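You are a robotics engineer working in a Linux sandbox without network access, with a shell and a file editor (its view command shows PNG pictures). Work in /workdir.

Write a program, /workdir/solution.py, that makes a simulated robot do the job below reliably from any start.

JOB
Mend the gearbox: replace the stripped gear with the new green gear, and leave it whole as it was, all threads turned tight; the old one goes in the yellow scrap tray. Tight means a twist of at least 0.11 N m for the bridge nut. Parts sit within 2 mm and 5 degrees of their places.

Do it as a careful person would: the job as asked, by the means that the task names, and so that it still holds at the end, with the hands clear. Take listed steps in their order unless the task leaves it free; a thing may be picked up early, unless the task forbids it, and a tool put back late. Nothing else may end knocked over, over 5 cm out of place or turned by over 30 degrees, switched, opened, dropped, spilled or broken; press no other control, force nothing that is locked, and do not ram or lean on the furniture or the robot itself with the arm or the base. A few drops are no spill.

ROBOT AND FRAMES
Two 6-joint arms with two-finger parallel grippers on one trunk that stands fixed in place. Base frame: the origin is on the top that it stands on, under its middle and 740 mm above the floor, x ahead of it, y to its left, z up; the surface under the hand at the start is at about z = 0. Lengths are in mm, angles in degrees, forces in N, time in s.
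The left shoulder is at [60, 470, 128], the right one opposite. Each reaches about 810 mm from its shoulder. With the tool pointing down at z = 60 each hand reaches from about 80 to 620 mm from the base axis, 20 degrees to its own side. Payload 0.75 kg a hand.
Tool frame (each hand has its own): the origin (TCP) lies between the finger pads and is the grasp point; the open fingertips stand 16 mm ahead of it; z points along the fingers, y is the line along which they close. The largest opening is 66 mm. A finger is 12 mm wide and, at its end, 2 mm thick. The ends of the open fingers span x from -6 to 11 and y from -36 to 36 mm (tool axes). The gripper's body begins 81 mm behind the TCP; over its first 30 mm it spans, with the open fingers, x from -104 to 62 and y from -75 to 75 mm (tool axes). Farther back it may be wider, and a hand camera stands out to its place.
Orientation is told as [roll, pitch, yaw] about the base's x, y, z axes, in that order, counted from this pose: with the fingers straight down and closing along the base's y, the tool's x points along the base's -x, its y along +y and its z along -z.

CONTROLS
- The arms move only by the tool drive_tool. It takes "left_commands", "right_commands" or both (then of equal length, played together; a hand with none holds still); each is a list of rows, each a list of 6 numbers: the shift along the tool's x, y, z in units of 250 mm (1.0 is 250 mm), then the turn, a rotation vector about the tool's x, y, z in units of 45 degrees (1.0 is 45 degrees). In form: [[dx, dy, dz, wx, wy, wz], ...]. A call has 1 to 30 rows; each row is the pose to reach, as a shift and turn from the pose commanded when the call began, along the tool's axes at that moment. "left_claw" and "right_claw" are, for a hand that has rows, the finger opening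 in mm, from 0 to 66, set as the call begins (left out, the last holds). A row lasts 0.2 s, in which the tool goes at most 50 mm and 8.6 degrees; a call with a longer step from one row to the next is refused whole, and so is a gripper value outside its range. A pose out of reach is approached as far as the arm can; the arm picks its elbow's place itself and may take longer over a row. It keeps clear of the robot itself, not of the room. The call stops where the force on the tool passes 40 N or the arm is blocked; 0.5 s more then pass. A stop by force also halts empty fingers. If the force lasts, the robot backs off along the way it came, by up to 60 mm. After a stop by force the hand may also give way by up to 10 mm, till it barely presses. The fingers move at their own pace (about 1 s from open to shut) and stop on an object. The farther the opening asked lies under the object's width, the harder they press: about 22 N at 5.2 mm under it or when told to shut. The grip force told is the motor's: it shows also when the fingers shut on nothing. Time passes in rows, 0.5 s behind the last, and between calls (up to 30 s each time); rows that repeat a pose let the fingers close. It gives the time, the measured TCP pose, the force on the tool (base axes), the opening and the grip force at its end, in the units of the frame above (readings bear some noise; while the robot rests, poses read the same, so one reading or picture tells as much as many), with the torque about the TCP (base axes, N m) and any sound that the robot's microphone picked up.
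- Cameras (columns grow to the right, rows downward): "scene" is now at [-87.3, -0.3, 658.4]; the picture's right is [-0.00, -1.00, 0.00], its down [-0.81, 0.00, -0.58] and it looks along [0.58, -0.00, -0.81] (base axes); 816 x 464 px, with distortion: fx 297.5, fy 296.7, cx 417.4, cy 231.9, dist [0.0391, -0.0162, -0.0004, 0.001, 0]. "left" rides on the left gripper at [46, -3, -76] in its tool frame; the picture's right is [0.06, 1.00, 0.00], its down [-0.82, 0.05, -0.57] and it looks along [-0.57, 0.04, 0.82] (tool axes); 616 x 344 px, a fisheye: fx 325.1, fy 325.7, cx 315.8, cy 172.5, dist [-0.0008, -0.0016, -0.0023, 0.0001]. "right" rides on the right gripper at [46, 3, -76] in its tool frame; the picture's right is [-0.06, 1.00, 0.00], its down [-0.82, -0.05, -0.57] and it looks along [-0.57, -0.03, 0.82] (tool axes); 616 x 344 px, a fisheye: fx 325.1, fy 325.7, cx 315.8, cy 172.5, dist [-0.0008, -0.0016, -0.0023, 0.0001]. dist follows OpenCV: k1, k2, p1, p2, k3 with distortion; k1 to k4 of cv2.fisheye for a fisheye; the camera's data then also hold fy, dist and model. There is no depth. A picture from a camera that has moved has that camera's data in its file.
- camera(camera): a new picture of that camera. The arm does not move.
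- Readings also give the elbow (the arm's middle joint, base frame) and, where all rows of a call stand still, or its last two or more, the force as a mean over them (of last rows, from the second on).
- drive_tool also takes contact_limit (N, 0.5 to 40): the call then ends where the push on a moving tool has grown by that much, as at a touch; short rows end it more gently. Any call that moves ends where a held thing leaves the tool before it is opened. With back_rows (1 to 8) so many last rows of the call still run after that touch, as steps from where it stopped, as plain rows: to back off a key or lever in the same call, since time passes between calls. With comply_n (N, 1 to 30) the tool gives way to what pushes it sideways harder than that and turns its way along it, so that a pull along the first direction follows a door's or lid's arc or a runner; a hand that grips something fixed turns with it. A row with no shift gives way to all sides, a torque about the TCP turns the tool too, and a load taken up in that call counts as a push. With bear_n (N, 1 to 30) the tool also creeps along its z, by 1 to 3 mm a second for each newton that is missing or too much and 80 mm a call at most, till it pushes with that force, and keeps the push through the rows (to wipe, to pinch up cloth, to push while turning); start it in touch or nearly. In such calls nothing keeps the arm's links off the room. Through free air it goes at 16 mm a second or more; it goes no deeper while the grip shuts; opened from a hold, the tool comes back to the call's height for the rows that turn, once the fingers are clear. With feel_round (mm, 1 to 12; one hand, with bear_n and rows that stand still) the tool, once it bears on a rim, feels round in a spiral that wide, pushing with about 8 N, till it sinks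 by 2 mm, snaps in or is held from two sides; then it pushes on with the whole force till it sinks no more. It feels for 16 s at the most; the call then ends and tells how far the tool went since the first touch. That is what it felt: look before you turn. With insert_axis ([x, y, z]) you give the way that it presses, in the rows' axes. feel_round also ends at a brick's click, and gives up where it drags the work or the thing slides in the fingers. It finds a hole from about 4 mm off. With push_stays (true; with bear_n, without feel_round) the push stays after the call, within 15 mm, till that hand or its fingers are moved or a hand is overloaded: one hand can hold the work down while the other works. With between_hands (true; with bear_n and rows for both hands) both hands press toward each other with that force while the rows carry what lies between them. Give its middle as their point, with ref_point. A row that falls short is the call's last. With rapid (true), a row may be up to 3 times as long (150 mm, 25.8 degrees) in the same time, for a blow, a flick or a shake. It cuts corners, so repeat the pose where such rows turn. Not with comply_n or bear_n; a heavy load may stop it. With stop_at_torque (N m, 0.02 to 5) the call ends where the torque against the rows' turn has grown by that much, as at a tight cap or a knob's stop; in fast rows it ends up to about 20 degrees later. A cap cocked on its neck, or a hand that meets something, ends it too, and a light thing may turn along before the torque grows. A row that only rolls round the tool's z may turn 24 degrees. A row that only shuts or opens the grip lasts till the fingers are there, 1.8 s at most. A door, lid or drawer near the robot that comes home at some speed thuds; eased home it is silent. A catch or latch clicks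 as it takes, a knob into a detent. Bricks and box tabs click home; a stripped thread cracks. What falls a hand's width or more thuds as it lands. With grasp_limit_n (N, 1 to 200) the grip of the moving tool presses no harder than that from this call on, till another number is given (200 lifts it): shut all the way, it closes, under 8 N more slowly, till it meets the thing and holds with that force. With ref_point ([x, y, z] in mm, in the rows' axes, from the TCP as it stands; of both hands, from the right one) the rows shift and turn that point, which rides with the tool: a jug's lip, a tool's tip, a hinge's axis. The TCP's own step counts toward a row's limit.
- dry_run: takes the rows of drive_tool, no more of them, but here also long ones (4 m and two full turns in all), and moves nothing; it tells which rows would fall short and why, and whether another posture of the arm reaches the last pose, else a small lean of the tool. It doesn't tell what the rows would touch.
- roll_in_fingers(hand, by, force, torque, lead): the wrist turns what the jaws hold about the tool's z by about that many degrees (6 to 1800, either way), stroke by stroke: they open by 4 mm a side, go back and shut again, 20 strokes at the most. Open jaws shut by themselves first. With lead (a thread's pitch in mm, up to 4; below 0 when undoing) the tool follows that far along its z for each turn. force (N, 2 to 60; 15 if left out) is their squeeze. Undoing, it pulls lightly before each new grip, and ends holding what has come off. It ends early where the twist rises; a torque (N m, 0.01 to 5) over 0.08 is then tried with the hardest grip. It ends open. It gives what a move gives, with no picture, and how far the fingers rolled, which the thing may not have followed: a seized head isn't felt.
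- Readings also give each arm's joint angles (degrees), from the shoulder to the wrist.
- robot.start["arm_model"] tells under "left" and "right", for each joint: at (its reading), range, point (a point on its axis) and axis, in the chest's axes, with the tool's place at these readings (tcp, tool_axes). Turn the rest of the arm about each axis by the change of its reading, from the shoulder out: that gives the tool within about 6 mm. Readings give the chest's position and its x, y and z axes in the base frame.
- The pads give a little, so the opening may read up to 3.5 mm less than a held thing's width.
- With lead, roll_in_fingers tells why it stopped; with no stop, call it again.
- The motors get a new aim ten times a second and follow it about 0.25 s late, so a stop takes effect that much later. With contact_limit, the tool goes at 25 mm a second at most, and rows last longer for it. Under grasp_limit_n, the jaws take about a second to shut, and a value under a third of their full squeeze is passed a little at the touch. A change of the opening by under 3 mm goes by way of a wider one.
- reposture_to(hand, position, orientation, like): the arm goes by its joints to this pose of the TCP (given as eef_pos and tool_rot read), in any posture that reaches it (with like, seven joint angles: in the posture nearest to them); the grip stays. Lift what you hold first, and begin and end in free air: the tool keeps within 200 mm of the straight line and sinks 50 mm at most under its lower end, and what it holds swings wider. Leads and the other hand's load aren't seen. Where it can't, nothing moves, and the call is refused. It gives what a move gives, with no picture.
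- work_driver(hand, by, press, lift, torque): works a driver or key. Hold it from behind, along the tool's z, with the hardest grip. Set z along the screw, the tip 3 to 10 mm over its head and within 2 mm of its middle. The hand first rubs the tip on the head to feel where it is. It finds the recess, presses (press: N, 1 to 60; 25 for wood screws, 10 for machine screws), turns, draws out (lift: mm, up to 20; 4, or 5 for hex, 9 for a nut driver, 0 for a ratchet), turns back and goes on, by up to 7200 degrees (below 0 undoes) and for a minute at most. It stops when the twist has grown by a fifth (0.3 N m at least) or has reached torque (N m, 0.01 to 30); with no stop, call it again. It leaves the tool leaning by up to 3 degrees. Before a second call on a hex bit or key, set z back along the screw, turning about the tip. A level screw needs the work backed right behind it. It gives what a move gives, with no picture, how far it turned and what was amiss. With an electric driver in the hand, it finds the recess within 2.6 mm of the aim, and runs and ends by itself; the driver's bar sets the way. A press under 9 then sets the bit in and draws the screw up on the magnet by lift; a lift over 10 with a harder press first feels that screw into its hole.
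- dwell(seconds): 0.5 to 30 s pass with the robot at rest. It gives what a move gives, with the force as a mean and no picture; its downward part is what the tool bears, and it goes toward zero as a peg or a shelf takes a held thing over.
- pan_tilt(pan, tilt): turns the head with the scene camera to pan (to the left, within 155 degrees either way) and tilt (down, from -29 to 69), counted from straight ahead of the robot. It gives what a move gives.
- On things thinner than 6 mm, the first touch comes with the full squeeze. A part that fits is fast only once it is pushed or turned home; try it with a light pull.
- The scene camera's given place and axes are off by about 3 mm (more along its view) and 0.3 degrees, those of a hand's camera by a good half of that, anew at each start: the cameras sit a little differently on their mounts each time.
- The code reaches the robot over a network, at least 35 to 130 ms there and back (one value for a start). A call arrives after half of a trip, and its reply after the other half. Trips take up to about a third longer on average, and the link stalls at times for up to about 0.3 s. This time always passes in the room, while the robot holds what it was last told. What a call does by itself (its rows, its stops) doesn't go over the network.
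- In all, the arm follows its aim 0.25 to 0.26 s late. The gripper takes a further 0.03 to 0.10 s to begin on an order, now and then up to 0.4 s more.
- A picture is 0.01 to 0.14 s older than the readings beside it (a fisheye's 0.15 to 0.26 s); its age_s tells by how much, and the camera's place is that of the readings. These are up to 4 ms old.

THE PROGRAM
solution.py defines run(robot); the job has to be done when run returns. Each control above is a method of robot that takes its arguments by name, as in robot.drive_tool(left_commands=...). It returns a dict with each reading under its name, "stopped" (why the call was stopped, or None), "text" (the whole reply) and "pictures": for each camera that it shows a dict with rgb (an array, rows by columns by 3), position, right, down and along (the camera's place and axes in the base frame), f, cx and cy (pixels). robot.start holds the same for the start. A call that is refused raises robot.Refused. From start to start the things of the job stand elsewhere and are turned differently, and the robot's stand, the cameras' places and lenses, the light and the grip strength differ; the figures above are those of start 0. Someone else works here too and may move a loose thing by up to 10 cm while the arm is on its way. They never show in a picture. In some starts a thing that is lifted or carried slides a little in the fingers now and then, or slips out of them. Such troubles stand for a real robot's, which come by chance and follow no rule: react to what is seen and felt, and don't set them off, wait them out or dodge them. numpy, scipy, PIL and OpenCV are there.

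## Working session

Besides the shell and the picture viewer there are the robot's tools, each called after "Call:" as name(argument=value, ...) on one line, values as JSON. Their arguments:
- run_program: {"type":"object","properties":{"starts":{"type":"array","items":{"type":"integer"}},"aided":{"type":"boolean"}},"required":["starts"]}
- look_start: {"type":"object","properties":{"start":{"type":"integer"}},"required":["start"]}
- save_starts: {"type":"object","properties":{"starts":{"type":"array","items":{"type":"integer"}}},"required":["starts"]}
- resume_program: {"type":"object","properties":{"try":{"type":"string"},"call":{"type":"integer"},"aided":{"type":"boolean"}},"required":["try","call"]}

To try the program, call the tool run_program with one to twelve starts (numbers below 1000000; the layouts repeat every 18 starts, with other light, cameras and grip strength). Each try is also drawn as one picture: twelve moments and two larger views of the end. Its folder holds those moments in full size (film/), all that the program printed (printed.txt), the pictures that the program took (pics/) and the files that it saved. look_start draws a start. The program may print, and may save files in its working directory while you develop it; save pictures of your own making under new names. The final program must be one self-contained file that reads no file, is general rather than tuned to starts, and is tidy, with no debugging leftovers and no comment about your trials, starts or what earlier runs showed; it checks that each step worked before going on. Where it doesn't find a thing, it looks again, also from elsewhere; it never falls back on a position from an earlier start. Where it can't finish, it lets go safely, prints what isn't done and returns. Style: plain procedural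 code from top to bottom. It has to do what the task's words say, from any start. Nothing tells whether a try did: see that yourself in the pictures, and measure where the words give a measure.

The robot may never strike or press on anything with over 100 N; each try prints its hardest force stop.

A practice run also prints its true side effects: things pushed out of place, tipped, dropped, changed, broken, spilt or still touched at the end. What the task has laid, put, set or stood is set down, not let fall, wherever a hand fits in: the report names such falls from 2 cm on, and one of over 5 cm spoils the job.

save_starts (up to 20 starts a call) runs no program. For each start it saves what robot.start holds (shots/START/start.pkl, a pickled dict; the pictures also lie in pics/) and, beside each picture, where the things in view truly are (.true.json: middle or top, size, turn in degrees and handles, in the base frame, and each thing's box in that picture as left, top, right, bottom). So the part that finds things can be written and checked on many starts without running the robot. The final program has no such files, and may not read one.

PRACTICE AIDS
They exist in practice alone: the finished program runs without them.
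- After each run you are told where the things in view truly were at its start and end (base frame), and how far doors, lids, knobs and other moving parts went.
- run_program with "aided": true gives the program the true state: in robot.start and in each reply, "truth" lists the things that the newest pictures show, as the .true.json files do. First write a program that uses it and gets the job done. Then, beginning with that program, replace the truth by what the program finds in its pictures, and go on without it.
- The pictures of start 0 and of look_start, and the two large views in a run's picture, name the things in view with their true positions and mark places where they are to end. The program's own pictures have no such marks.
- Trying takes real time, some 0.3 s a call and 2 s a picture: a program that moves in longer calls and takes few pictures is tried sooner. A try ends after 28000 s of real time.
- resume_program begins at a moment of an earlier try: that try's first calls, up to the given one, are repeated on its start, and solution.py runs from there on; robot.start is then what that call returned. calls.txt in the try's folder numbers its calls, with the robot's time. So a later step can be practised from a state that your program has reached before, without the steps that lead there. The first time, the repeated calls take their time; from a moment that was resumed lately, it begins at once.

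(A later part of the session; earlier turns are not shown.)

```bash
cd /workdir && cat src/c_vision.py src/d_arm.py
```

```text
# ---------------------------------------------------------------- pictures

MIX = np.array([[1 / 3, 1 / 3, 1 / 3], [1, -1, 0], [.5, .5, -1]], np.float32)
SPREAD = np.array([.55, .16, .22], np.float32)


def tone(rgb):
    """Brightness, red over green and yellow over blue, all on a log scale."""
    return np.log(np.maximum(np.asarray(rgb, np.float32), 0) + 12) @ MIX.T


TONES = tone(list(PALETTE.values()))


def likeness(tones, colour):
    return 1 / (1 + (((tones - TONES[colour]) / SPREAD) ** 2).sum(-1) / 3)


def camera_pose(c):
    return pose(c['position'], from_axes([c['right'], c['down'], c['along']]))


def project(c, P):
    k = c['dist']
    x, y, z = P[..., 0], P[..., 1], P[..., 2]
    if c['model'] == 'fisheye':
        r = np.hypot(x, y) + 1e-9
        a = np.arctan2(r, z)
        q = np.minimum(a, 1.4) ** 2
        s = a * (1 + q * (k[0] + q * (k[1] + q * (k[2] + q * k[3])))) / r
        x, y = x * s, y * s
    else:
        x, y = x / np.maximum(z, 1e-3), y / np.maximum(z, 1e-3)
        q = np.minimum(x * x + y * y, 3.)
        s = 1 + q * (k[0] + q * (k[1] + q * k[4]))
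        x, y = x * s + 2 * k[2] * x * y + k[3] * (q + 2 * x * x), y * s + k[2] * (q + 2 * y * y) + 2 * k[3] * x * y
    return np.stack([c['cx'] + c['f'] * x, c['cy'] + c['fy'] * y], -1)


def rays(c, uv):
    m = (uv - [c['cx'], c['cy']]) / [c['f'], c['fy']]
    for _ in range(5):
        a = norm(m, axis=-1, keepdims=True) + 1e-9
        d = np.c_[m / a * np.sin(a), np.cos(a)] if c['model'] == 'fisheye' else np.c_[m, np.ones(len(m))]
        m = m + (uv - project(c, d)) / [c['f'], c['fy']]
    return d / norm(d, axis=-1, keepdims=True)


def sample(image, uv):
    u, v = np.moveaxis(uv, -1, 0).astype(np.float32)
    return cv2.remap(image, u, v, cv2.INTER_CUBIC, borderMode=cv2.BORDER_REPLICATE)


def in_view(c, uv):
    h, w = c['hidden'].shape
    u, v = np.moveaxis(uv, -1, 0)
    inside = (u > 4) & (u < w - 5) & (v > 4) & (v < h - 5)
    return inside & ~c['hidden'][v.clip(0, h - 1).astype(int), u.clip(0, w - 1).astype(int)]


def develop(c, gain=1.):
    c['soft'] = cv2.GaussianBlur(c['rgb'].astype(np.float32), (0, 0), .7) * np.float32(gain)
    c['tone'] = tone(c['soft'])
    c['maps'] = {}
    c.setdefault('hidden', np.zeros(c['rgb'].shape[:2], bool))


def board_gain(c, things, gain):
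    """The gains that give the lit part of the board its known colour; the given ones if little of the board shows."""
    h, w = c['hidden'].shape
    uv = np.mgrid[8:w:16, 8:h:16].reshape(2, -1).T
    uv = uv[in_view(c, uv)]
    uv = uv[cast(things, rays(c, uv))[1] == COLOURS.index('board')]
    if len(uv) < 30:
        return gain
    rgb = c['rgb'][uv[:, 1], uv[:, 0]].astype(float)
    return np.array(PALETTE['board']) / np.median(rgb[rgb.sum(1) >= np.median(rgb.sum(1))], axis=0).clip(20)


def finger_mask(c, mount, width):
    mask = np.zeros(c['rgb'].shape[:2], np.uint8)
    rim = np.vstack([[[25, 150, -47], [25, 15, -47], [21, 26, -42]], FINGER[1:], [[-29, 8, -58], [-29, 150, -58]]])
    rim = np.vstack([np.linspace(a, b, 8) for a, b in zip(rim, np.roll(rim, -1, 0))])
    for side in (1, -1):
        uv = project(c, apply(inv(mount), (rim + [0, width / 2, 0]) * [1, side, 1]))
        cv2.fillPoly(mask, [np.rint(uv).astype(np.int32)], 1)
    return cv2.dilate(mask, np.ones((9, 9))) > 0


def cast(things, D):
    """Depth, colour and prism number of what each ray meets. Things are (shape, pose in the camera's frame)."""
    depth, colour, owner = np.full(len(D), 1e9), np.full(len(D), -1), np.full(len(D), -1)
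    number = -1
    for shape, M in things:
        o, d = inv(M)[:3, 3], D @ M[:3, :3]
        dz = np.where(np.abs(d[:, 2]) < 1e-6, 1e-6, d[:, 2])
        for p in shape:
            number += 1
            t = (p.z - o[2]) / dz[:, None]
            enter, leave = np.maximum(t.min(1), 0), t.max(1)
            A, B = o[:2] + d[:, :2] * enter[:, None], o[:2] + d[:, :2] * leave[:, None]
            i = np.flatnonzero((leave > 0) & (enter < depth)
                               & (np.minimum(A, B) < p.hi).all(1) & (np.maximum(A, B) > p.lo).all(1))
            w, across = p.corner - o[:2], cross(d[i, None, :2], p.ahead) + 1e-12
            t, s = cross(w, p.ahead) / across, cross(w, d[i, None, :2]) / across
            met = (s >= 0) & (s < 1) & (t > enter[i, None])
            hit = np.where(met.sum(1) % 2 == 1, enter[i], np.where(met, t, 1e9).min(1))
            ok = (hit <= leave[i]) & (hit < depth[i])
            depth[i[ok]], colour[i[ok]], owner[i[ok]] = hit[ok], p.colour, number
    return depth, colour, owner


def outline(shape, M, step=2.):
    """Points on the rims and upright contours of a shape, with their directions and prism numbers."""
    o = inv(M)[:2, 3]
    rows = []
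    for number, p in enumerate(shape):
        if p.sharp:
            xy, direction = rim_points(p, step)
            rows += [np.c_[xy, np.full(len(xy), z), direction, np.tile([0, number], (len(xy), 1))]
                     for z in p.z[int(p.z[1] - p.z[0] < 1):]]
            xy = p.corner[cross(p.corner - o, p.ahead) * cross(p.corner - o, p.behind) < 0]
            rows += [np.c_[xy, np.tile([z, 0, 0, 1, number], (len(xy), 1))] for z in np.arange(p.z[0] + 1, p.z[1], step)]
    rows = np.vstack(rows)
    return rows[:, :3], rows[:, 3:6], rows[:, 6]


def drawn(c, M, P, D):
    """Where edge points fall in the picture, and the edges' normals there."""
    uv = project(c, apply(M, P))
    t = project(c, apply(M, P + .1 * D)) - uv
    return uv, np.c_[-t[:, 1], t[:, 0]] / (norm(t, axis=1, keepdims=True) + 1e-9)


def visible(c, shape, M, others):
    """The edge points that should show between two known colours, with their directions and those colours."""
    P, D, number = outline(shape, M)
    uv, n = drawn(c, M, P, D)
    ok = in_view(c, uv) & (apply(M, P)[:, 2] > 10)
    P, D, number, uv, n = P[ok], D[ok], number[ok], uv[ok], n[ok]
    beside = (uv + np.array([-2.5, -.3, .3, 2.5])[:, None, None] * n).reshape(-1, 2)
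    depth, colour, owner = (a.reshape(4, -1) for a in cast([(shape, M)] + others, rays(c, beside)))
    own = ((owner[1:3] == number) & (np.abs(depth[1:3] - norm(apply(M, P), axis=1)) < 3)).any(0)
    ok = own & (colour[1] != colour[2]) & (colour[0] == colour[1]) & (colour[2] == colour[3]) & (colour.min(0) >= 0)
    return P[ok], D[ok], colour[1, ok], colour[2, ok]


def halfway(profiles, j):
    """Where, in half pixels from j, each profile is halfway through its step."""
    window = profiles[np.arange(len(j))[:, None], j[:, None] + np.arange(-4, 5)]
    step = window[:, -1:] - window[:, :1]
    done = ((window - window[:, :1]) * step).sum(-1) / ((step * step).sum(-1) + 1e-6)
    return 4.5 - done.clip(0, 1).sum(1)


def find_edges(c, uv, n, A, B, reach):
    """Along each normal, the offset of the best step from colour A to colour B, and how much it counts."""
    s = np.arange(-reach - 3, reach + 3.1, .5)
    rgb = sample(c['soft'], uv[:, None] + s[:, None] * n[:, None])
    t = tone(rgb)
    way = (TONES[B] - TONES[A]) / SPREAD ** 2
    way /= norm(way * SPREAD, axis=1, keepdims=True)
    g = ((t[:, 2:] - t[:, :-2]) * way[:, None]).sum(-1)[:, 4:-4]
    peak = (g[:, 1:-1] >= g[:, :-2]) & (g[:, 1:-1] > g[:, 2:])
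    score = peak * g[:, 1:-1].clip(0, .6) * likeness(t[:, 2:-10], A[:, None]) * likeness(t[:, 10:-2], B[:, None])
    score /= 1 + (s[6:-6] / reach) ** 2
    j, best = score.argmax(1) + 6, score.max(1)
    return s[j] + halfway(rgb, j) / 2, (best / .12).clip(0, 1) * (best > .02)


def nudged(M, x, pivot):
    R = turn(x[3:])
    return M @ pose(pivot + x[:3] - R @ pivot, R)


def align(c, M, M0, P, uv, n, offset, weight, reach, slack, pivot):
    """Move M so that its edge points meet the found edges, staying within about slack of M0."""
    D = inv(M0) @ M
    moved = np.r_[apply(D, pivot) - pivot, rotvec(D[:3, :3])]
    J = np.stack([((project(c, apply(nudged(M, e, pivot), P)) - uv) * n).sum(1) * 100 for e in np.eye(6) / 100], 1)
    hold, x = 1 / np.array(slack, float) ** 2, np.zeros(6)
    for scale in reach * np.array([1, .6, .4, .3, .25]):
        w = weight / (1 + ((offset - J @ x) / scale) ** 2) ** 2 / 4
        x = np.linalg.solve(J.T @ (w[:, None] * J) + np.diag(hold), J.T @ (w * offset) - hold * moved)
    return nudged(M, x, pivot), (np.abs(offset - J @ x) < 1) & (weight > 0)


def slide(c, shape, M, others, reach):
    """Slide a shape over the picture to where its edges have their colours; gives a score and the pose."""
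    P, D, A, B = visible(c, shape, M, others)
    if len(P) < 10:
        return 0, M
    P, D, A, B = (a[::1 + len(P) // 200] for a in (P, D, A, B))
    uv, n = drawn(c, M, P, D)
    maps = c['maps']
    for colour in set(A) | set(B):
        if colour not in maps:
            maps[colour] = np.pad(likeness(c['tone'], colour) * ~c['hidden'], 90)
    total = 0
    for a, b, ka, kb in zip(np.rint(uv - 2 * n).astype(int) + 90, np.rint(uv + 2 * n).astype(int) + 90, A, B):
        a, b = (np.s_[v - reach:v + reach + 1, u - reach:u + reach + 1] for u, v in (a, b))
        total = total + np.maximum(maps[ka][a] * maps[kb][b] - maps[kb][a] * maps[ka][b], 0)
    total = cv2.GaussianBlur(total / (len(P) + 5), (0, 0), 1)
    v, u = np.unravel_index(total.argmax(), total.shape)
    a, b = rays(c, np.median(uv, 0) + [[0, 0], [u - reach, v - reach]])
    return total.max(), pose(R=turn(np.degrees(np.cross(a, b)))) @ M


def track(c, shape, guesses, others, slack, search=0, pivot=np.zeros(3)):
    """Fit a shape to the picture from the best of the guesses; gives its pose, and the share and count of edges met."""
    M0 = M = guesses[0]
    if search:
        _, M, M0 = max((slide(c, shape, G, others, search) + (G,) for G in guesses), key=lambda found: found[0])
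    for i, reach in enumerate((8, 6, 4, 3, 2)):
        if i % 2 == 0:
            P, D, A, B = visible(c, shape, M, others)
        if len(P) < 10:
            return M0, 0, 0
        uv, n = drawn(c, M, P, D)
        offset, weight = find_edges(c, uv, n, A, B, reach)
        M, met = align(c, M, M0, P, uv, n, offset, weight, reach, slack, pivot)
    return M, met.mean(), met.sum()


def fit_mount(c, mount, width):
    """The hand camera's pose in the tool's frame, from the dark fingers' edges in its picture."""
    P, D = [], []
    spans = np.linspace(.35, .95, 12), np.linspace(.2, .8, 5), np.linspace(.04, .9, 20)
    for side in (1, -1):
        corners = (FINGER + [0, width / 2, 0]) * [1, side, 1]
        for a, b, t in zip(corners, corners[1:], spans):
            P.append(a + t[:, None] * (b - a))
            D.append(np.tile(side * (b - a) / norm(b - a), (len(t), 1)))
    P, D, M = np.vstack(P), np.vstack(D), inv(mount)
    grey = c['soft'].mean(-1)
    for reach in (25, 18, 12, 8, 5, 3, 3):
        uv, n = drawn(c, M, P, D)
        s = np.arange(-reach - 3, reach + 3.1, .5)
        profiles = sample(grey, uv[:, None] + s[:, None] * n[:, None]).clip(0)
        rise = np.log((profiles[:, 2:] + 12) / (profiles[:, :-2] + 12))[:, 5:-5]
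        j = rise.argmax(1) + 6
        M, met = align(c, M, inv(mount), P, uv, n, s[j] + halfway(profiles[..., None], j) / 2, 4. * (rise.max(1) > .12),
                       reach * .6, (1.5, 1.5, 1.5, .1, .1, .1), mount[:3, 3])
    return inv(M) if met.mean() > .6 else mount


def patches(c, eye, colour, z, area):
    """The patches of a colour in a view from above of the plane at height z, each as an array of its points."""
    step = 2.
    grid = np.mgrid[area[0]:area[1]:step, area[2]:area[3]:step, z:z + 1].transpose(1, 2, 3, 0)[:, :, 0]
    uv = project(c, apply(inv(eye), grid))
    tones = sample(c['tone'], uv)
    alike = np.stack([likeness(tones, k) for k in range(len(COLOURS))])
    mine = alike[COLOURS.index(colour)]
    mask = in_view(c, uv) & (mine > .35) & (mine > .9 * alike.max(0))
    mask = cv2.morphologyEx(mask.astype(np.uint8), cv2.MORPH_OPEN, np.ones((2, 2)), anchor=(0, 0))
    count, labels = cv2.connectedComponents(cv2.dilate(mask, np.ones((5, 5))))
    found = [grid[(labels == k) & (mask > 0)] for k in range(1, count)]
    return [points for points in found if len(points) > 12]


def box_round(points):
    """The middle of the least rectangle round some points, and the turn that takes y to its long side."""
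    middle, (a, b), angle = cv2.minAreaRect(points[:, :2].astype(np.float32))
    return np.array(middle), (angle + (90 if a > b else 0) + 90) % 180 - 90


# ---------------------------------------------------------------- the arms

USED = [0, 1, 3, 4, 5, 6]  # the joints that move
PLAY = np.array([.28, .62, .3, .1, .05, .22])  # how far friction holds each joint behind its aim
ROW = np.array([250, 250, 250, 45, 45, 45])


def hear(reply):
    S.now.update(reply)
    for hand, a in S.arm.items():
        a.read = pose(S.now[hand + '_eef_pos'], pointing(*S.now[hand + '_tool_rot']))
    return reply


def meet_arm(hand):
    """An arm's joints and camera. Its error takes a read pose to the true one, its sag takes it to the commanded one."""
    a, model, c = S.arm[hand], S.now['arm_model'][hand], S.now['pictures'][hand]
    chest = pose(S.now['chest position'], from_axes(S.now['chest axes']))
    axes = np.array(model['axis'])[USED] @ chest[:3, :3].T
    a.axes, a.points = axes / norm(axes, axis=1, keepdims=True), apply(chest, np.array(model['point'])[USED])
    a.zero, a.end = np.array(model['at'])[USED], chest @ pose(model['tcp'], from_axes(model['tool_axes']))
    a.low, a.high = np.array(model['range'])[USED].T
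    a.low[2], a.low[5], a.high[5] = 38, -np.inf, np.inf  # the elbow stays bent; the wrist's roll is checked afterwards
    a.aim, a.sag, a.error, a.gain = a.read, np.zeros(6), np.zeros(6), 1.
    a.held, a.grip, a.steadying, a.sighted = None, None, False, None
    develop(c)
    a.told_mount = inv(a.read) @ camera_pose(c)
    a.mount = fit_mount(c, a.told_mount, width(hand))


def angles(hand):
    return np.array(S.now[hand + '_joint angles'])[USED]


def width(hand):
    return S.now[hand + '_grip_width']


def tool(hand):
    """The tool's true pose in the gearbox's frame."""
    return inv(S.box) @ shifted(S.arm[hand].read, S.arm[hand].error)


def as_read(hand, M):
    return shifted(S.box @ M, -S.arm[hand].error)


def carried(hand):
    return tool(hand) @ S.arm[hand].grip


def carrying(hand, M):
    return M @ inv(S.arm[hand].grip)


def forward(a, q):
    """The pose that would be read at these joint angles, and its change with each of them."""
    M, axes, points = np.eye(4), [], []
    for axis, point, angle in zip(a.axes, a.points, q - a.zero):
        axes.append(M[:3, :3] @ axis)
        points.append(apply(M, point))
        R = turn(axis * angle)
        M = M @ pose(point - R @ point, R)
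    M = M @ a.end
    return M, np.vstack([np.radians(np.cross(axes, M[:3, 3] - np.array(points))).T, np.array(axes).T])


def joints(a, goal, q):
    """The joint angles that come nearest to a pose, found from q on."""
    weight = np.array([1, 1, 1, 2, 2, 2.])
    for _ in range(40):
        M, J = forward(a, q)
        J, e = J * weight[:, None], gap(M, goal) * weight
        step = np.linalg.solve(J.T @ J + .01 * np.eye(6), J.T @ e)
        J = J * ~((q <= a.low) & (step < 0) | (q >= a.high) & (step > 0))
        step = np.linalg.solve(J.T @ J + .01 * np.eye(6), J.T @ e)
        q = np.clip(q + step / max(1, np.abs(step).max() / 25), a.low, a.high)
        if np.abs(step).max() < .003:
            break
    return q


def posture(hand, M):
    """The joint angles for a pose in the gearbox's frame, and whether they reach it."""
    a, goal, q = S.arm[hand], as_read(hand, M), S.arm[hand].zero.copy()
    x = a.end[:3, 0]
    q[5] += SIDE[hand] * np.degrees(np.arctan2(cross(x, goal[:3, 0]), x[:2] @ goal[:2, 0]))
    q = joints(a, goal, q)
    q[5] = (q[5] + 180) % 360 - 180
    return q, norm(gap(forward(a, q)[0], goal)) < 1 and abs(q[5]) < 169


def play(hand, rows, aim, claw=None, **more):
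    """Play rows that end at aim, and notice a stop or the loss of what the hand holds."""
    a = S.arm[hand]
    more[hand + '_commands'] = (np.array(rows) / ROW).tolist()
    if claw is not None:
        more[hand + '_claw'] = float(claw)
    stopped = hear(S.robot.drive_tool(**more))['stopped']
    a.aim = shifted(a.read, a.sag) if stopped else aim
    if stopped and a.held and 'stop_at_torque' not in more:
        hear(S.robot.dwell(seconds=1))
    if a.held and width(hand) < PARTS[a.held].width * .6:
        name, M = a.held, carried(hand)
        S.at[name], a.held = pose((*M[:2, 3], BOARD_TOP)) @ PARTS[name].lying, None
        S.lost.add(name)
        raise Setback('the %s slipped out of the fingers' % name)
    return stopped


def drive(hand, poses, claw=None):
    start = inv(S.arm[hand].aim)
    stopped = play(hand, [gap(np.eye(4), start @ M) for M in poses], poses[-1], claw)
    if stopped:
        raise Setback('the %s hand was stopped: %s' % (hand, stopped))


def move(hand, goal, pace=25, hold=1, touch=False):
    """Go straight to a pose, leading each joint by its play. Unless it touches something, learn the sag from it."""
    a, goal, q = S.arm[hand], as_read(hand, goal), angles(hand)
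    M, way = a.read, gap(a.read, goal)
    n = min(29 - hold, int(max(norm(way[:3]) / pace, norm(way[3:]) / 6)) + 1)
    model, J = forward(a, q)
    pull = gap(M, a.aim) - a.sag
    lag = np.clip(np.linalg.lstsq(J, pull, rcond=1e-3)[0], -PLAY, PLAY)
    pull, poses = pull - J @ lag, []
    for t in np.arange(1, n + 1) / n:
        before, q = q, q + np.linalg.lstsq(J, gap(forward(a, q)[0], shifted(model, way * t)), rcond=1e-3)[0]
        J, lag = forward(a, q)[1], np.clip(lag + (q - before) * PLAY / .06, -PLAY, PLAY)
        poses.append(shifted(shifted(M, way * t), a.sag + J @ lag + pull * (1 - t)))
    drive(hand, poses + poses[-1:] * hold)
    if not touch:
        a.sag += .35 * gap(a.read, goal).clip(-4, 4)


def settle(hand, goal, near=.6, tries=4):
    """Move again until the tool is near a pose. Where something keeps it off, that is not taken for sag."""
    sag = S.arm[hand].sag.copy()
    for _ in range(tries):
        if norm(gap(tool(hand), goal) / [1, 1, 2, 1.2, 1.2, 1.2]) > near:
            move(hand, goal)
    if norm(gap(tool(hand), goal)[:3]) > 5:
        S.arm[hand].sag = sag
        raise Setback('something is in the way of the %s hand' % hand)


def fingers(hand, opening):
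    """Open or shut the fingers, with the arm at ease where it is."""
    a = S.arm[hand]
    drive(hand, [shifted(a.read, a.sag)] * 2, opening)
    for _ in range(3):
        if abs(width(hand) - opening) > 2 and (opening or S.now[hand + '_finger_force'] < 10):
            drive(hand, [a.aim] * 2)


def spin(hand, angle, rise=0., pace=22, **more):
    """Roll the downward tool, anticlockwise as seen from above."""
    n = int(abs(angle) / pace) + 1
    rows = np.outer(np.arange(1, n + 1) / n, [0, 0, -rise, 0, 0, -angle])
    return play(hand, rows, S.arm[hand].aim @ pose(rows[-1, :3], turn(rows[-1, 3:])), **more)


def sweep(a, q0, q1, step):
    """The read poses on the way between two postures, at most step mm and step / 5 degrees apart."""
    poses = [forward(a, q)[0] for q in np.linspace(q0, q1, 13)]
    longest = max(max(norm(d[:3]), 5 * norm(d[3:])) for d in map(gap, poses, poses[1:]))
    return [forward(a, q)[0] for q in np.linspace(q0, q1, int(12 * longest / step) + 2)]


def travel(hand, goal, opening=None):
    """Go up, across and down to a pose, as low as the things on the way allow."""
    a, start, around = S.arm[hand], tool(hand), things(hand) + [(BOARD, np.eye(4))]
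    points = hand_points(max(width(hand), opening or 0))
    if a.held:
        points = np.vstack([points, apply(a.grip, underside(HANGING[a.held]))])
    for height in max(start[2, 3], goal[2, 3]) + np.arange(0, 130, 12):
        q0, q1 = (posture(hand, raised(M, height - M[2, 3]))[0] for M in (start, goal))
        q1[5] = q1[5].clip(-169, 169)
        way = [inv(S.box) @ shifted(M, a.error) for M in sweep(a, q0, q1, 10)]
        if clearance(np.array([apply(M, points) for M in way]), around) > 12:
            break
    a.steadying = False
    if height > start[2, 3] + 1:
        move(hand, way[0], hold=0)
    poses = [shifted(M, a.sag) for M in sweep(a, angles(hand), q1, 33)]
    for i in range(0, len(poses), 24):
        drive(hand, poses[i:i + 24], opening)
    if opening and abs(width(hand) - opening) > 2:
        fingers(hand, opening)
    move(hand, goal if posture(hand, goal)[1] else inv(S.box) @ shifted(forward(a, posture(hand, goal)[0])[0], a.error))


def rest(hand):
    goal = inv(S.box) @ pose((250, 330 * SIDE[hand], 200), pointing(0, 0, 0))
    if norm(gap(tool(hand), goal)) > 30:
        travel(hand, goal)
```

```bash
cd /workdir && cat src/e_look.py
```

```text
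# ---------------------------------------------------------------- what is where

AROUND = (-220, 184, -420, 420)  # where things may lie, in the gearbox's frame


def gearbox(without=None):
    fitted = [moved(PARTS[name].shape, S.at[name][:3, 3], 'gear' not in name) for name in S.fitted if name != without]
    return sum(fitted, FRAME + FIXTURES)


def things(hand=None, without=None):
    """Shapes and poses of the gearbox, the loose things and the other hand, if it steadies the frame."""
    loose = [(PARTS[name].shape, M) for name, M in S.at.items() if name != without and name not in S.fitted]
    hands = [(STEADYING, facing(OTHER[h])) for h, a in S.arm.items() if a.steadying and h != hand]
    return [(gearbox(without), np.eye(4))] + loose + hands


def facing(hand):
    """The half turn that makes the right hand's way with a thing the left hand's."""
    return pose(R=turn([0, 0, 180 * (hand == 'left')]))


def eye(hand):
    return tool(hand) @ S.arm[hand].mount if hand else S.scene_eye


def in_sight(hand, without=None):
    """The gearbox, the other things, the board and what the hand holds, in the frame of its camera (or the scene's)."""
    held = S.arm[hand].held if hand else None
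    mine = [(HANGING[held], carried(hand))] if held not in (None, without) else []
    return [(shape, inv(eye(hand)) @ M) for shape, M in things(hand, without) + [(BOARD, np.eye(4))] + mine]


def photograph(hand):
    a, c = S.arm[hand], S.robot.camera(camera=hand)['pictures'][hand]
    a.read = camera_pose(c) @ inv(a.told_mount)
    c['hidden'] = finger_mask(c, a.mount, width(hand))
    a.gain = board_gain(c, in_sight(hand), a.gain)
    develop(c, a.gain)
    return c


def sight(hand, c):
    """Correct the arm's readings by where its camera sees the gearbox; tells whether it does."""
    a, (box, *others) = S.arm[hand], in_sight(hand)
    doubt = 12.
    if a.sighted is not None:
        way = gap(a.sighted, a.read)
        doubt = min(6, 1.2 + norm(way[:3]) / 70 + norm(a.read[:3, 2] - a.sighted[:3, 2]) * 5 + abs(way[5]) / 150)
    for doubt in (doubt, doubt + 6):
        M, share, count = track(c, box[0], [box[1]], others, np.repeat([doubt, doubt / 3], 3),
                                int(min(80, 7 * doubt - 8)) if doubt > 2 else 0, tool(hand)[:3, 3])
        if share > .5 and count > 35:
            a.error, a.sighted = gap(a.read, S.box @ inv(M) @ inv(a.mount)), a.read
            return True
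    return False


def inspect(hand, c):
    """See how the held part sits in the fingers."""
    a, part = S.arm[hand], PARTS[S.arm[hand].held]
    slack = (1.5, 4, 3, 4, 1, 1 if a.held == 'bridge' else 5)
    for search in (0, 25):
        M, share, count = track(c, HANGING[a.held], [inv(a.mount) @ a.grip], in_sight(hand, a.held), slack,
                                search, part.grasp[:3, 3])
        if share > .5 and count > 12:
            a.grip = a.mount @ M
            return True
    return False


def watch(hand):
    """Look at what the hand holds and at the gearbox, unless the bridge in the hand hides that."""
    c = photograph(hand)
    if S.arm[hand].held:
        inspect(hand, c)
    if S.arm[hand].held != 'bridge' and not sight(hand, c):
        raise Setback('the %s hand does not see the gearbox' % hand)
    return c


def pulley_rise(hand, c):
    """How far the pulley, and the white gear with it, stands above its place."""
    guesses = [inv(eye(hand)) @ pose((0, WHITE_Y, PULLEY_SEAT + z)) for z in (0, 4, 8)]
    others = in_sight(hand, 'bridge') + [(PARTS['bridge'].shape[:2], inv(eye(hand)) @ S.at['bridge'])]
    M, share, count = max((track(c, PULLEY, [G], others, (.7, .7, 5, .3, .3, .3)) for G in guesses), key=lambda f: f[2])
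    if share < .4:
        raise Setback('the pulley does not show')
    return (eye(hand) @ M)[2, 3] - PULLEY_SEAT


def locate(hand, c, name, guesses, search):
    """Fit a thing to the picture near one of the guesses; tells whether it is there."""
    part = PARTS[name]
    guesses = [inv(eye(hand)) @ spun(M, phase) for M in guesses for phase in part.phases]
    M, share, count = track(c, part.shape, guesses, in_sight(hand, name), (15, 15, 2.5, 1.5, 1.5, 10), search)
    if share > .45 and count > 14:
        S.at[name] = eye(hand) @ M
        S.lost.discard(name)
        return True
    return False


def candidates(hand, c, name):
    """Poses for a thing on the patches of its colour that no other thing accounts for, the likeliest first."""
    part, z = PARTS[name], BOARD_TOP + PARTS[name].middle
    found = []
    for points in patches(c, eye(hand), part.colour, z, AROUND):
        middle, yaw = box_round(points)
        misfit = abs(np.log(4 * len(points) / part.area))
        if misfit < 1.4 and clearance(np.array([[*middle, BOARD_TOP + 5]]), things(hand, name)) > 0:
            found.append((misfit, pose((*middle, BOARD_TOP), turn([0, 0, yaw])) @ part.lying))
    return [M for _, M in sorted(found, key=lambda f: f[0])[:3]]


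def spot(hand, c, name):
    """Find a thing in a hand's picture, where it should be or anywhere else."""
    return (locate(hand, c, name, [S.at[name]], 35)
            or any(locate(hand, c, name, [M], 25) for M in candidates(hand, c, name)))


def survey(c):
    """Find the gearbox, by its red bridge, then the new gear and the tray in a picture of the scene."""
    develop(c)
    camera, shape, best = camera_pose(c), gearbox() + BOARD, (0, None, 1.)
    reds = patches(c, camera, 'red', PILLAR_TOP + 4, (120, 560, -350, 350))
    for patch in sorted(reds, key=len)[-4:]:
        middle, yaw = box_round(np.vstack([p for p in reds if (np.abs(p.mean(0) - patch.mean(0))[:2] < [25, 150]).all()]))
        guess = inv(camera) @ pose((*middle, 0), turn([0, 0, yaw]))
        gain = board_gain(c, [(shape, guess)], 1.)
        develop(c, gain)
        M, share, count = track(c, shape, [guess], [], (20, 20, 3, .4, .4, 5), 8)
        if share > .5 and share * count > best[0]:
            best = share * count, M, gain
    score, M, S.scene_gain = best
    if score < 60:
        return False
    S.box, S.scene_eye = pose((*(camera @ M)[:2, 3], 0), turn(rotvec((camera @ M)[:3, :3]) * [0, 0, 1])), inv(M)
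    develop(c, S.scene_gain)
    for name in ('tray', 'new gear'):
        for M in candidates(None, c, name)[:1]:
            S.at[name] = M
    return 'tray' in S.at and 'new gear' in S.at


def scene():
    c = S.robot.camera(camera='scene')['pictures']['scene']
    develop(c, S.scene_gain)
    return c


def viewpoint(hand, x, y):
    """A pose from which the hand's camera looks down on a place from well above it."""
    shoulder = apply(inv(S.box), S.arm[hand].points[0])
    yaw = np.degrees(np.arctan2(y - shoulder[1], x - shoulder[0]))
    R = pointing(0, 0, yaw)
    return pose(np.array([x, y, 165]) + 105 * R[:, 0], R)


def search(hand, name):
    """Look for a thing that is not where it was: from above its old place, from the head, then all over the board."""
    x, y = S.at[name][:2, 3]
    travel(hand, viewpoint(hand, x, y), 66)
    if spot(hand, photograph(hand), name):
        return
    for h in S.arm:
        rest(h)
    places = [M[:2, 3] for M in candidates(None, scene(), name)]
    grid = [(u, v) for u in (-100, 90) for v in (-240, -80, 80, 240)]
    for u, v in places + sorted(grid, key=lambda p: np.hypot(p[0] - x, p[1] - y)):
        h = hand if posture(hand, viewpoint(hand, u, v))[1] or S.arm[OTHER[hand]].held else OTHER[hand]
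        rest(OTHER[h])
        travel(h, viewpoint(h, u, v), None if S.arm[h].held else 66)
        if spot(h, photograph(h), name):
            return
    raise Setback('the %s is nowhere to be seen' % name)
```

```bash
cd /workdir && cat src/f_job.py; cat dev/hooks.py dev/build.py dev/tr.sh
```

```text
# ---------------------------------------------------------------- picking up and setting down

def grasp_for(hand, name, M):
    """Of the poses that are the same to a part lying at M, the one that the hand grasps best; None if there is none."""
    part, around = PARTS[name], things(hand, name)
    points, ranked = hand_points(part.opening), []
    for angle in part.spins:
        G = spun(M, angle) @ part.grasp
        room = clearance(np.array([apply(raised(G, z), points) for z in (0, 12, 25, 50)]), around)
        q, reached = posture(hand, raised(G, 45)) if room > 3 else (None, False)
        if reached:
            awry = norm(gap(facing(hand), spun(M, angle))[3:])
            ranked.append((awry / 12 + abs(q[5] - angles(hand)[5]) / 40 - min(room, 12), angle))
    return spun(M, min(ranked)[1]) if ranked else None


def free_spot(name, wish, hands):
    """The place on the board nearest to the wish where a part is out of the way and these hands can grasp it."""
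    part, around = PARTS[name], things(hands[0], name)
    places = [(x, y) for x in (-108, -88, 88, 108, 128) for y in range(-260, 261, 20)]
    for room, hands in ((22, hands), (10, hands), (10, hands[:1])):
        for place in sorted(places, key=lambda p: np.hypot(p[0] - wish[0], p[1] - wish[1])):
            M = pose((*place, BOARD_TOP)) @ part.lying
            if clearance(apply(M, underside(part.shape)), around) > room:
                grasps = [grasp_for(hand, name, M) for hand in hands]
                if all(G is not None for G in grasps):
                    return grasps[0]
    raise Setback('there is no room for the ' + name)


def take(hand, name):
    """Shut the fingers on a part."""
    a, part = S.arm[hand], PARTS[name]
    fingers(hand, 0)
    if not part.width - 5 < width(hand) < part.width + 4:
        fingers(hand, min(66, part.width + 10))
        raise Setback('the fingers did not get hold of the ' + name)
    a.held, a.grip = name, inv(tool(hand)) @ S.at.pop(name)
    S.fitted.discard(name)


def let_go(hand, opening):
    a = S.arm[hand]
    S.at[a.held], a.held = carried(hand), None
    fingers(hand, opening)


def pick(hand, name):
    """Pick up a part that lies on the board."""
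    part = PARTS[name]
    for _ in range(4):
        if name in S.lost:
            search(hand, name)
        M = grasp_for(hand, name, S.at[name])
        if M is None:
            raise Setback('the %s hand cannot get at the %s' % (hand, name))
        S.at[name] = M
        travel(hand, raised(M @ part.grasp, 45), part.opening)
        c = photograph(hand)
        if not spot(hand, c, name):
            S.lost.add(name)
        elif norm(gap(M, S.at[name]) * [1, 1, 1, 0, 0, 1]) < 15:
            settle(hand, raised(S.at[name] @ part.grasp, 22), 1.5)
            if locate(hand, photograph(hand), name, [S.at[name]], 15):
                break
    else:
        raise Setback('the %s does not show clearly' % name)
    settle(hand, raised(S.at[name] @ part.grasp, 15), 1)
    move(hand, S.at[name] @ part.grasp, 6)
    settle(hand, S.at[name] @ part.grasp, 1.2, 3)
    take(hand, name)
    move(hand, raised(tool(hand), 25), 8)
    inspect(hand, photograph(hand))


def set_down(hand, M):
    """Set the held part down at a pose."""
    name = S.arm[hand].held
    travel(hand, raised(carrying(hand, M), 30))
    c = photograph(hand)
    inspect(hand, c)
    settle(hand, raised(carrying(hand, M), 12), 1.5)
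    move(hand, raised(carrying(hand, M), -2), 3, 2, touch=True)
    let_go(hand, min(PARTS[name].opening, width(hand) + 13))
    move(hand, raised(tool(hand), 35), 12)
    if not spot(hand, photograph(hand), name):
        S.lost.add(name)


def bring_near(name, hand='right'):
    """Where a hand cannot get at a part, the other one moves it to where it can."""
    other = OTHER[hand]
    if name in S.lost:
        search(hand, name)
    if name in S.at and grasp_for(hand, name, S.at[name]) is None:
        rest(other)
        if grasp_for(hand, name, S.at[name]) is None:
            rest(hand)
            pick(other, name)
    if S.arm[other].held:
        set_down(other, free_spot(name, (-88, -S.box[1, 3]), [other, hand]))
        rest(other)


def fetch(hand, name):
    if S.arm[hand].held != name:
        bring_near(name, hand)
        pick(hand, name)


# ---------------------------------------------------------------- work on the gearbox

PITCH, STROKE = .8, 300
THREAD_TOP = 90  # the height of a nut that is just on its thread
SWING = 115  # the tool's height at which open fingers clear the bridge's ribs
NUT_OPENING = 26.5
# Offsets (x, y, yaw) for feeling: round a pin, and with the bridge swinging about the white gear's pin.
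SPIRAL = [(0, 0, 0)] + [(r * np.sin(a), r * np.cos(a), 0) for r, a in zip(np.linspace(2, 4.5, 18), np.arange(18) * .9)]
SWIVEL = [(np.radians(a) * WHITE_Y, y, a) for y in (0, -1.5, 1.5, -3, 3) for a in (0, 1, 0, -1)]


def over_seat(name, z, x=0, y=0, yaw=0):
    part = PARTS[name]
    return pose((x, part.seat[1] + y, z), turn([0, 0, yaw])) @ facing(part.hand)


def leave(hand, z, opening):
    """Leave the held part on the gearbox."""
    name = S.arm[hand].held
    let_go(hand, opening)
    S.at[name] = over_seat(name, z)
    S.fitted.add(name)


def steady(hand):
    """Press the frame down at this hand's end, with the open fingertips on its plate."""
    a = S.arm[hand]
    if a.steadying:
        return
    if a.sighted is None:
        travel(hand, facing(hand) @ pose((0, -90, 170), pointing(0, 0, 90)), 66)
        watch(hand)
    leaning = facing(hand) @ pose((0, -92, 0), turn([50, 0, 0]) @ pointing(0, 0, 90))
    travel(hand, pose((0, 25 * SIDE[hand], 135)) @ leaning, 42)
    watch(hand)
    settle(hand, raised(leaning, 115), 2)
    settle(hand, raised(leaning, 84), 2)
    watch(hand)
    settle(hand, raised(leaning, 80), 1.2)
    move(hand, raised(leaning, 61), 3, touch=True)
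    a.steadying = True
    if not 65 < tool(hand)[2, 3] < 78:
        travel(hand, raised(leaning, 135))
        raise Setback('the %s hand did not come to rest on the frame' % hand)


def come_over(hand, G, opening):
    """Bring the open fingers round a part of the gearbox."""
    travel(hand, raised(G, 28), opening)
    watch(hand)
    settle(hand, raised(G, 16), 1.5)
    watch(hand)
    settle(hand, raised(G, 14), 1)
    move(hand, G, 6)
    settle(hand, G, .9)


def centre(hand, name, z, near):
    """Stand the tool upright over a nut, turned as it is."""
    R = tool(hand)[:3, :3]
    settle(hand, pose((*PARTS[name].seat[:2], z), turn(np.degrees(np.cross(R[:, 2], [0, 0, -1]))) @ R), near)


def stroke(hand, name, way, **more):
    """Swing the open fingers back, take the nut and turn it: way 1 undoes it. Tells whether the twist stopped it."""
    part, z = PARTS[name], S.at[name][2, 3]
    centre(hand, name, SWING, 1.6)
    spin(hand, -way * STROKE / 2 - SIDE[hand] * angles(hand)[5])
    centre(hand, name, z + part.grasp[2, 3], 1.1)
    fingers(hand, 0)
    if abs(width(hand) - part.width) > 4:
        fingers(hand, NUT_OPENING)
        raise Setback('the fingers did not get hold of the ' + name)
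    start = angles(hand)[5]
    stopped = spin(hand, way * STROKE, way * PITCH * STROKE / 360, 20, **more)
    z += way * PITCH * abs(angles(hand)[5] - start) / 360
    S.at[name] = over_seat(name, np.clip(z, part.seat[2], THREAD_TOP))
    return stopped


def unscrew(hand, name):
    come_over(hand, over_seat(name, SWING - PARTS[name].grasp[2, 3]) @ PARTS[name].grasp, NUT_OPENING)
    for strokes in (int((THREAD_TOP + .7 - S.at[name][2, 3]) / PITCH * 360 / STROKE) + 1, 2, 2):
        for _ in range(strokes):
            if width(hand) < NUT_OPENING - 3:
                fingers(hand, NUT_OPENING)
            stroke(hand, name, 1)
        G = tool(hand)
        take(hand, name)
        move(hand, raised(G, 7), 2, 2, touch=True)
        sight(hand, photograph(hand))
        if carried(hand)[2, 3] > THREAD_TOP + 3:
            move(hand, raised(tool(hand), 12), 5)
            return
        move(hand, G, 2, touch=True)
        leave(hand, THREAD_TOP, NUT_OPENING)
    raise Setback('the %s does not come off' % name)


def pull_off(hand, name, height):
    come_over(hand, over_seat(name, S.at[name][2, 3]) @ PARTS[name].grasp, PARTS[name].opening)
    take(hand, name)
    move(hand, raised(tool(hand), height - carried(hand)[2, 3]), 3)
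    watch(hand)


def take_off(name):
    """Take a part off the gearbox and set it down on the board."""
    hand = PARTS[name].hand
    if name not in S.fitted:
        fetch(hand, name)
    else:
        steady(OTHER[hand])
        if 'nut' in name:
            unscrew(hand, name)
        else:
            pull_off(hand, name, 132 if name == 'bridge' else 98)
    wish = {'bridge': (88, -40), 'old gear': (-88, -S.box[1, 3])}.get(name, (-88, 140 * SIDE[hand]))
    set_down(hand, free_spot(name, wish, [hand, 'left'] if name == 'old gear' else [hand]))


def lower(hand, z, x=0, y=0, yaw=0):
    """Lower the held part toward a height over its seat, pressing lightly at most; tells the height that it gets to."""
    while True:
        before = carried(hand)[2, 3]
        move(hand, carrying(hand, over_seat(S.arm[hand].held, max(z, before - 12), x, y, yaw)), 2, 2, touch=True)
        if z >= before - 12 or carried(hand)[2, 3] > before - 6:
            return carried(hand)[2, 3]


def line_up(hand, z, x=0):
    M = over_seat(S.arm[hand].held, z, x)
    settle(hand, carrying(hand, M), 1.2)
    watch(hand)
    settle(hand, carrying(hand, M))


def feel_in(hand, blocked, depth, offsets):
    """Move the held part about on its pin until it sinks from the height at which a pin beside its hole blocks it."""
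    for offset in offsets:
        if lower(hand, blocked - depth, *offset) < blocked - .4 * depth:
            return
    move(hand, carrying(hand, over_seat(S.arm[hand].held, blocked + 8)), 3, touch=True)
    raise Setback('the %s does not go on' % S.arm[hand].held)


def bring_over(name, height):
    hand = PARTS[name].hand
    fetch(hand, name)
    steady(OTHER[hand])
    travel(hand, carrying(hand, over_seat(name, height)))
    watch(hand)


def fit_gear(name):
    hand = PARTS[name].hand
    bring_over(name, 103)
    line_up(hand, PIN_TOP + 5)
    feel_in(hand, PIN_TOP - .5, 9, SPIRAL)
    for yaw in (0, 4, -4, 8, -8, 0):
        if lower(hand, PLATE_TOP - 4, yaw=yaw) < PLATE_TOP + 3:
            leave(hand, PLATE_TOP, PARTS[name].opening)
            move(hand, raised(tool(hand), 35), 10)
            return
    move(hand, carrying(hand, over_seat(name, 98)), 3)
    raise Setback('the new gear does not mesh')


def fit_bridge(name):
    part, hand = PARTS[name], PARTS[name].hand
    if name not in S.fitted:
        if not S.arm[hand].held:
            travel(hand, over_seat(name, 115) @ part.grasp, 66)
            watch(hand)
        bring_over(name, 134)
        line_up(hand, 124)
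        feel_in(hand, 110, 9, SPIRAL)
        line_up(hand, STUD_TOP + 4)
        feel_in(hand, STUD_TOP, 9, SWIVEL)
        lower(hand, PILLAR_TOP - 5)
        leave(hand, PILLAR_TOP, part.opening)
    for twist in (6, -12, 18, None):
        travel(hand, over_seat(name, 108) @ part.grasp, 66)
        rise = pulley_rise(hand, watch(hand))
        if rise < 3.5:
            return
        if twist:
            come_over(hand, grasp((0, WHITE_Y, PULLEY_SEAT + rise + 10), 0), 44)
            fingers(hand, 0)
            spin(hand, twist, pace=2)
            move(hand, raised(tool(hand), -rise - 3), 2, touch=True)
            fingers(hand, 44)
            come_over(hand, S.at[name] @ part.grasp, part.opening)
            take(hand, name)
            lower(hand, PILLAR_TOP - 8)
            leave(hand, PILLAR_TOP, part.opening)
    raise Setback('the white gear does not mesh')


def screw_on(name):
    hand = PARTS[name].hand
    if name not in S.fitted:
        bring_over(name, 107)
        line_up(hand, STUD_TOP + 4, 4)
        blocked = lower(hand, STUD_TOP - 6, 4)  # a touch with the hole beside the stud gives the height to sink from
        if blocked > THREAD_TOP + 1.3:
            move(hand, carrying(hand, over_seat(name, blocked + 4, 4)), 3)
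            settle(hand, carrying(hand, over_seat(name, blocked + 4)))
            feel_in(hand, blocked, 6, SPIRAL)
        lower(hand, THREAD_TOP - 4)
        leave(hand, THREAD_TOP, NUT_OPENING)
        centre(hand, name, SWING + 5, 1.6)
        watch(hand)
    else:
        steady(OTHER[hand])
        come_over(hand, over_seat(name, SWING - PARTS[name].grasp[2, 3]) @ PARTS[name].grasp, NUT_OPENING)
    for _ in range(12):
        if stroke(hand, name, -1, stop_at_torque=.15):
            for _ in range(8):
                spin(hand, -2.5, pace=2)
                if S.now[hand + '_moment'][2] > .3:
                    break
            tight = S.now[hand + '_moment'][2] > .22
            drive(hand, [S.arm[hand].aim] * 3, NUT_OPENING)
            if tight:
                move(hand, raised(tool(hand), 22), 10)
                return
        else:
            fingers(hand, NUT_OPENING)
    raise Setback('the %s does not get tight' % name)


def scrap(name):
    """Set the old gear down in the tray."""
    hand = 'left'
    rest('right')
    fetch(hand, name)
    for _ in range(3):
        x, y = S.at['tray'][:2, 3]
        travel(hand, carrying(hand, pose((x, y - 45, 85)) @ facing(hand)))
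        if not spot(hand, photograph(hand), 'tray'):
            search(hand, 'tray')
        if norm(S.at['tray'][:2, 3] - [x, y]) < 15:
            break
    x, y = S.at['tray'][:2, 3]
    set_down(hand, pose((x, y, BOARD_TOP + 2)) @ facing(hand))


# ---------------------------------------------------------------- the job

STEPS = [(bring_near, 'new gear'), (take_off, 'left nut'), (take_off, 'right nut'), (take_off, 'bridge'),
         (take_off, 'old gear'), (fit_gear, 'new gear'), (fit_bridge, 'bridge'), (screw_on, 'right nut'),
         (screw_on, 'left nut'), (scrap, 'old gear')]


def begin(robot):
    S.robot, S.now, S.arm = robot, {}, {hand: SimpleNamespace() for hand in SIDE}
    S.box, S.fitted, S.lost = np.eye(4), {'old gear', 'bridge', 'left nut', 'right nut'}, set()
    S.at = {name: pose(PARTS[name].seat) for name in S.fitted}
    hear(robot.start)
    for hand in SIDE:
        meet_arm(hand)
    if not survey(robot.start['pictures']['scene']):
        raise Setback('the gearbox, the new gear and the tray do not all show')
    rest('left')


def run(robot):
    begin(robot)
    for step, name in STEPS:
        for _ in range(3):
            try:
                step(name)
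                break
            except Setback as why:
                print('Setback:', why)
        else:
            print('Not done')
            return
    for hand in SIDE:
        rest(hand)


# ================================================================ DEBUG
import os, pickle, traceback, builtins
np.set_printoptions(precision=1, suppress=True, linewidth=220)
D = SimpleNamespace(calls=0, depth=0, log=None, pics=[], moves=[], truth={})
def note(*a):
    if D.log is None: D.log = open('trace.txt', 'w')
    print('%4d %4.0fs' % (D.calls, S.now.get('time_s', 0) if hasattr(S, 'now') else 0), ' ' * D.depth, *a, file=D.log); D.log.flush()
def short(M): return '%s%s' % (M[:3, 3].round(1) + 0, (rotvec(M[:3, :3]).round(1) + 0))
def rpy(M):
    R = M[:3, :3] @ np.diag([-1., 1, -1]); yaw = np.degrees(np.arctan2(R[1, 0], R[0, 0])); z = -M[:3, 2]
    return '%s tilt%s yaw %.1f' % (M[:3, 3].round(1) + 0, np.degrees(np.arcsin(z[:2])).round(1) + 0, yaw)
class Wrapped:
    def __init__(s, r): s.r = r; s.Refused = r.Refused; s.start = r.start
    def __getattr__(s, n):
        def f(**k):
            D.calls += 1
            r = getattr(s.r, n)(**k)
            if n == 'camera':
                r['pictures'][k['camera']]['call'] = D.calls
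                t = [x for x in r.get('truth', []) if 'size' in x and 'centre' in x]
                for x in t:
                    if x['name'] == 'gearbox frame' and 'box' not in D.truth: D.truth['box'] = np.array(x['centre']) * [1, 1, 0]
                now = [(x['name'], (np.array(x['centre']) - D.truth.get('box', 0)).round().astype(int).tolist(), x['yaw'], x['tilt']) for x in t]
                new = [x for x in now if x not in D.truth.setdefault(x[0], [])[-2 if 'nut' in x[0] else -1:]]
                for x in new: D.truth[x[0]].append(x)
                if new: note('TRUE', '; '.join('%s %s y%.0f t%.0f' % x for x in new))
            elif r.get('stopped') or 'sound' in r.get('text', '') or 'heard' in r.get('text', ''):
                note('REPLY', [l for l in r['text'].split('\n') if not l.startswith(('left', 'right', 'chest', 'head', 'time'))])
            return r
        return f
def state(hand):
    n = S.now; a = S.arm[hand]
    return '%s F%s Mz %.2f w %.1f' % (rpy(tool(hand)), np.array(n[hand + '_ft_force']), n[hand + '_moment'][2], width(hand)) + (' held %s' % short(carried(hand)) if a.held else '')
def traced(name, after=None, enter=False):
    f = globals()[name]
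    def g(*a, **k):
        words = [x if isinstance(x, str) else round(float(x), 1) for x in a if isinstance(x, (str, int, float))]
        if enter: note('>', name, *words)
        D.depth += 1
        try: r = f(*a, **k)
        finally: D.depth -= 1
        if after: note(name, *words, '->', after(r, *a))
        return r
    globals()[name] = g
for n in 'steady pick set_down search unscrew pull_off feel_in come_over rest bring_near'.split(): traced(n, enter=True)
for n in 'travel settle fingers take let_go lower stroke'.split(): traced(n, lambda r, h, *a: ('' if r is None else str(r)[:5] + ' ') + state(h))
traced('pulley_rise', lambda r, *a: '%.1f %s' % (r, D.last))
traced('sight', lambda r, h, c: '%s %s err %s' % (r, D.last, S.arm[h].error + 0))
traced('inspect', lambda r, h, c: '%s %s off %s' % (r, D.last, gap(np.eye(4), inv(S.arm[h].grip) @ inv(PARTS[S.arm[h].held].grasp)) + 0))
traced('locate', lambda r, h, c, n, *a: '%s %s %s' % (r, D.last, short(S.at[n]) if n in S.at else ''))
_move = move
def move(hand, goal, *a, **k):
    A = S.arm[hand]; row = dict(hand=hand, q0=angles(hand), r0=A.read, aim0=A.aim, sag=A.sag.copy(), goal=as_read(hand, goal), touch=k.get('touch'), held=A.held, call=D.calls + 1, t=S.now['time_s'])
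    _move(hand, goal, *a, **k)
    D.moves.append(dict(row, q1=angles(hand), r1=A.read, aim1=A.aim, F=S.now[hand + '_ft_force'], Mo=S.now[hand + '_moment']))
    if k.get('touch'): note('touch', state(hand))
_spin = spin
def spin(hand, angle, *a, **k):
    r = _spin(hand, angle, *a, **k)
    if abs(angle) < 20: note('spin', angle, state(hand))
    return r
_track = track
def track(c, shape, guesses, others, slack, search=0, pivot=np.zeros(3)):
    r = _track(c, shape, guesses, others, slack, search, pivot)
    D.last = '%.2f/%d' % r[1:]
    D.pics.append(dict(call=c.get('call', 0), c={k: v for k, v in c.items() if k not in ('soft', 'tone', 'maps', 'rgb', 'hidden')}, hidden=np.packbits(c['hidden']), gain=c['soft'].mean((0, 1)) / c['rgb'].mean((0, 1)),
                       shape=shape, guesses=guesses, others=others, slack=slack, search=search, pivot=pivot, result=r))
    return r
def mark(i):
    d = {k: v for k, v in vars(S).items() if k != 'robot'}
    d['now'] = {k: v for k, v in d['now'].items() if k != 'pictures'}
    hear(S.robot.dwell(seconds=.5))
    pickle.dump((D.calls, d, D.truth), open('mark%d.pkl' % i, 'wb')); note('MARK', i, 'call', D.calls)
def stepped(i, f):
    def g(name):
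        if i < FIRST: return
        if i > LAST: raise SystemExit
        if not getattr(D, 'marked', {}).get(i): mark(i); D.marked = {i: 1}
        note('STEP', i, f.__name__, name)
        try: return f(name)
        except Setback as e: note('SETBACK', e); raise
    return g
STEPS = [(stepped(i, f), n) for i, (f, n) in enumerate(STEPS)]
_begin, _run = begin, run
def begin(robot):
    if not RESUME: return _begin(robot)
    D.calls, d, D.truth = pickle.load(open(RESUME, 'rb')); vars(S).update(d); S.robot = robot; hear(robot.start)
def run(robot):
    try: _run(Wrapped(robot))
    except SystemExit: pass
    except Exception: note(traceback.format_exc()); print(traceback.format_exc())
    finally: pickle.dump(D.pics, open('tracks.pkl', 'wb')); pickle.dump((D.moves, S.arm), open('moves.pkl', 'wb'))
    print('time %.0f calls %d' % (S.now['time_s'], D.calls))
"""build.py [clean] | [first last [run folder]]"""
import sys,glob
parts=[open(f).read().rstrip('\n') for f in sorted(glob.glob('/workdir/src/*.py'))]
s='\n\n\n'.join(parts)+'\n'
a=sys.argv[1:]
if a[:1]!=['clean']:
    first,last=(int(a[0]),int(a[1])) if a else (0,99)
    resume=glob.glob('/workdir/runs/%s*/mark%d.pkl'%(a[2],first))[0] if len(a)>2 else None
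    s+='\nFIRST, LAST, RESUME = %d, %d, %r\n'%(first,last,resume)+open('/workdir/dev/hooks.py').read()
    if resume:
        import pickle; print(resume,'call',pickle.load(open(resume,'rb'))[0])
open('/workdir/solution.py','w').write(s); compile(s,'solution.py','exec')
#!/bin/bash
# tr.sh run from to [all]
f=$(ls -d /workdir/runs/$1*/ | head -1)trace.txt
if [ -n "$4" ]; then cat $f; else grep -v -E "^ *[0-9]+ +[0-9]+s +(settle|fingers|touch.*held|> steady|> bring_near|MARK)" $f; fi | awk -v a=$2 -v b=$3 '$1>=a && $1<=b' | sed -E 's/ +/ /g; s/\[ /[/g' | cut -c1-${W:-170}
```

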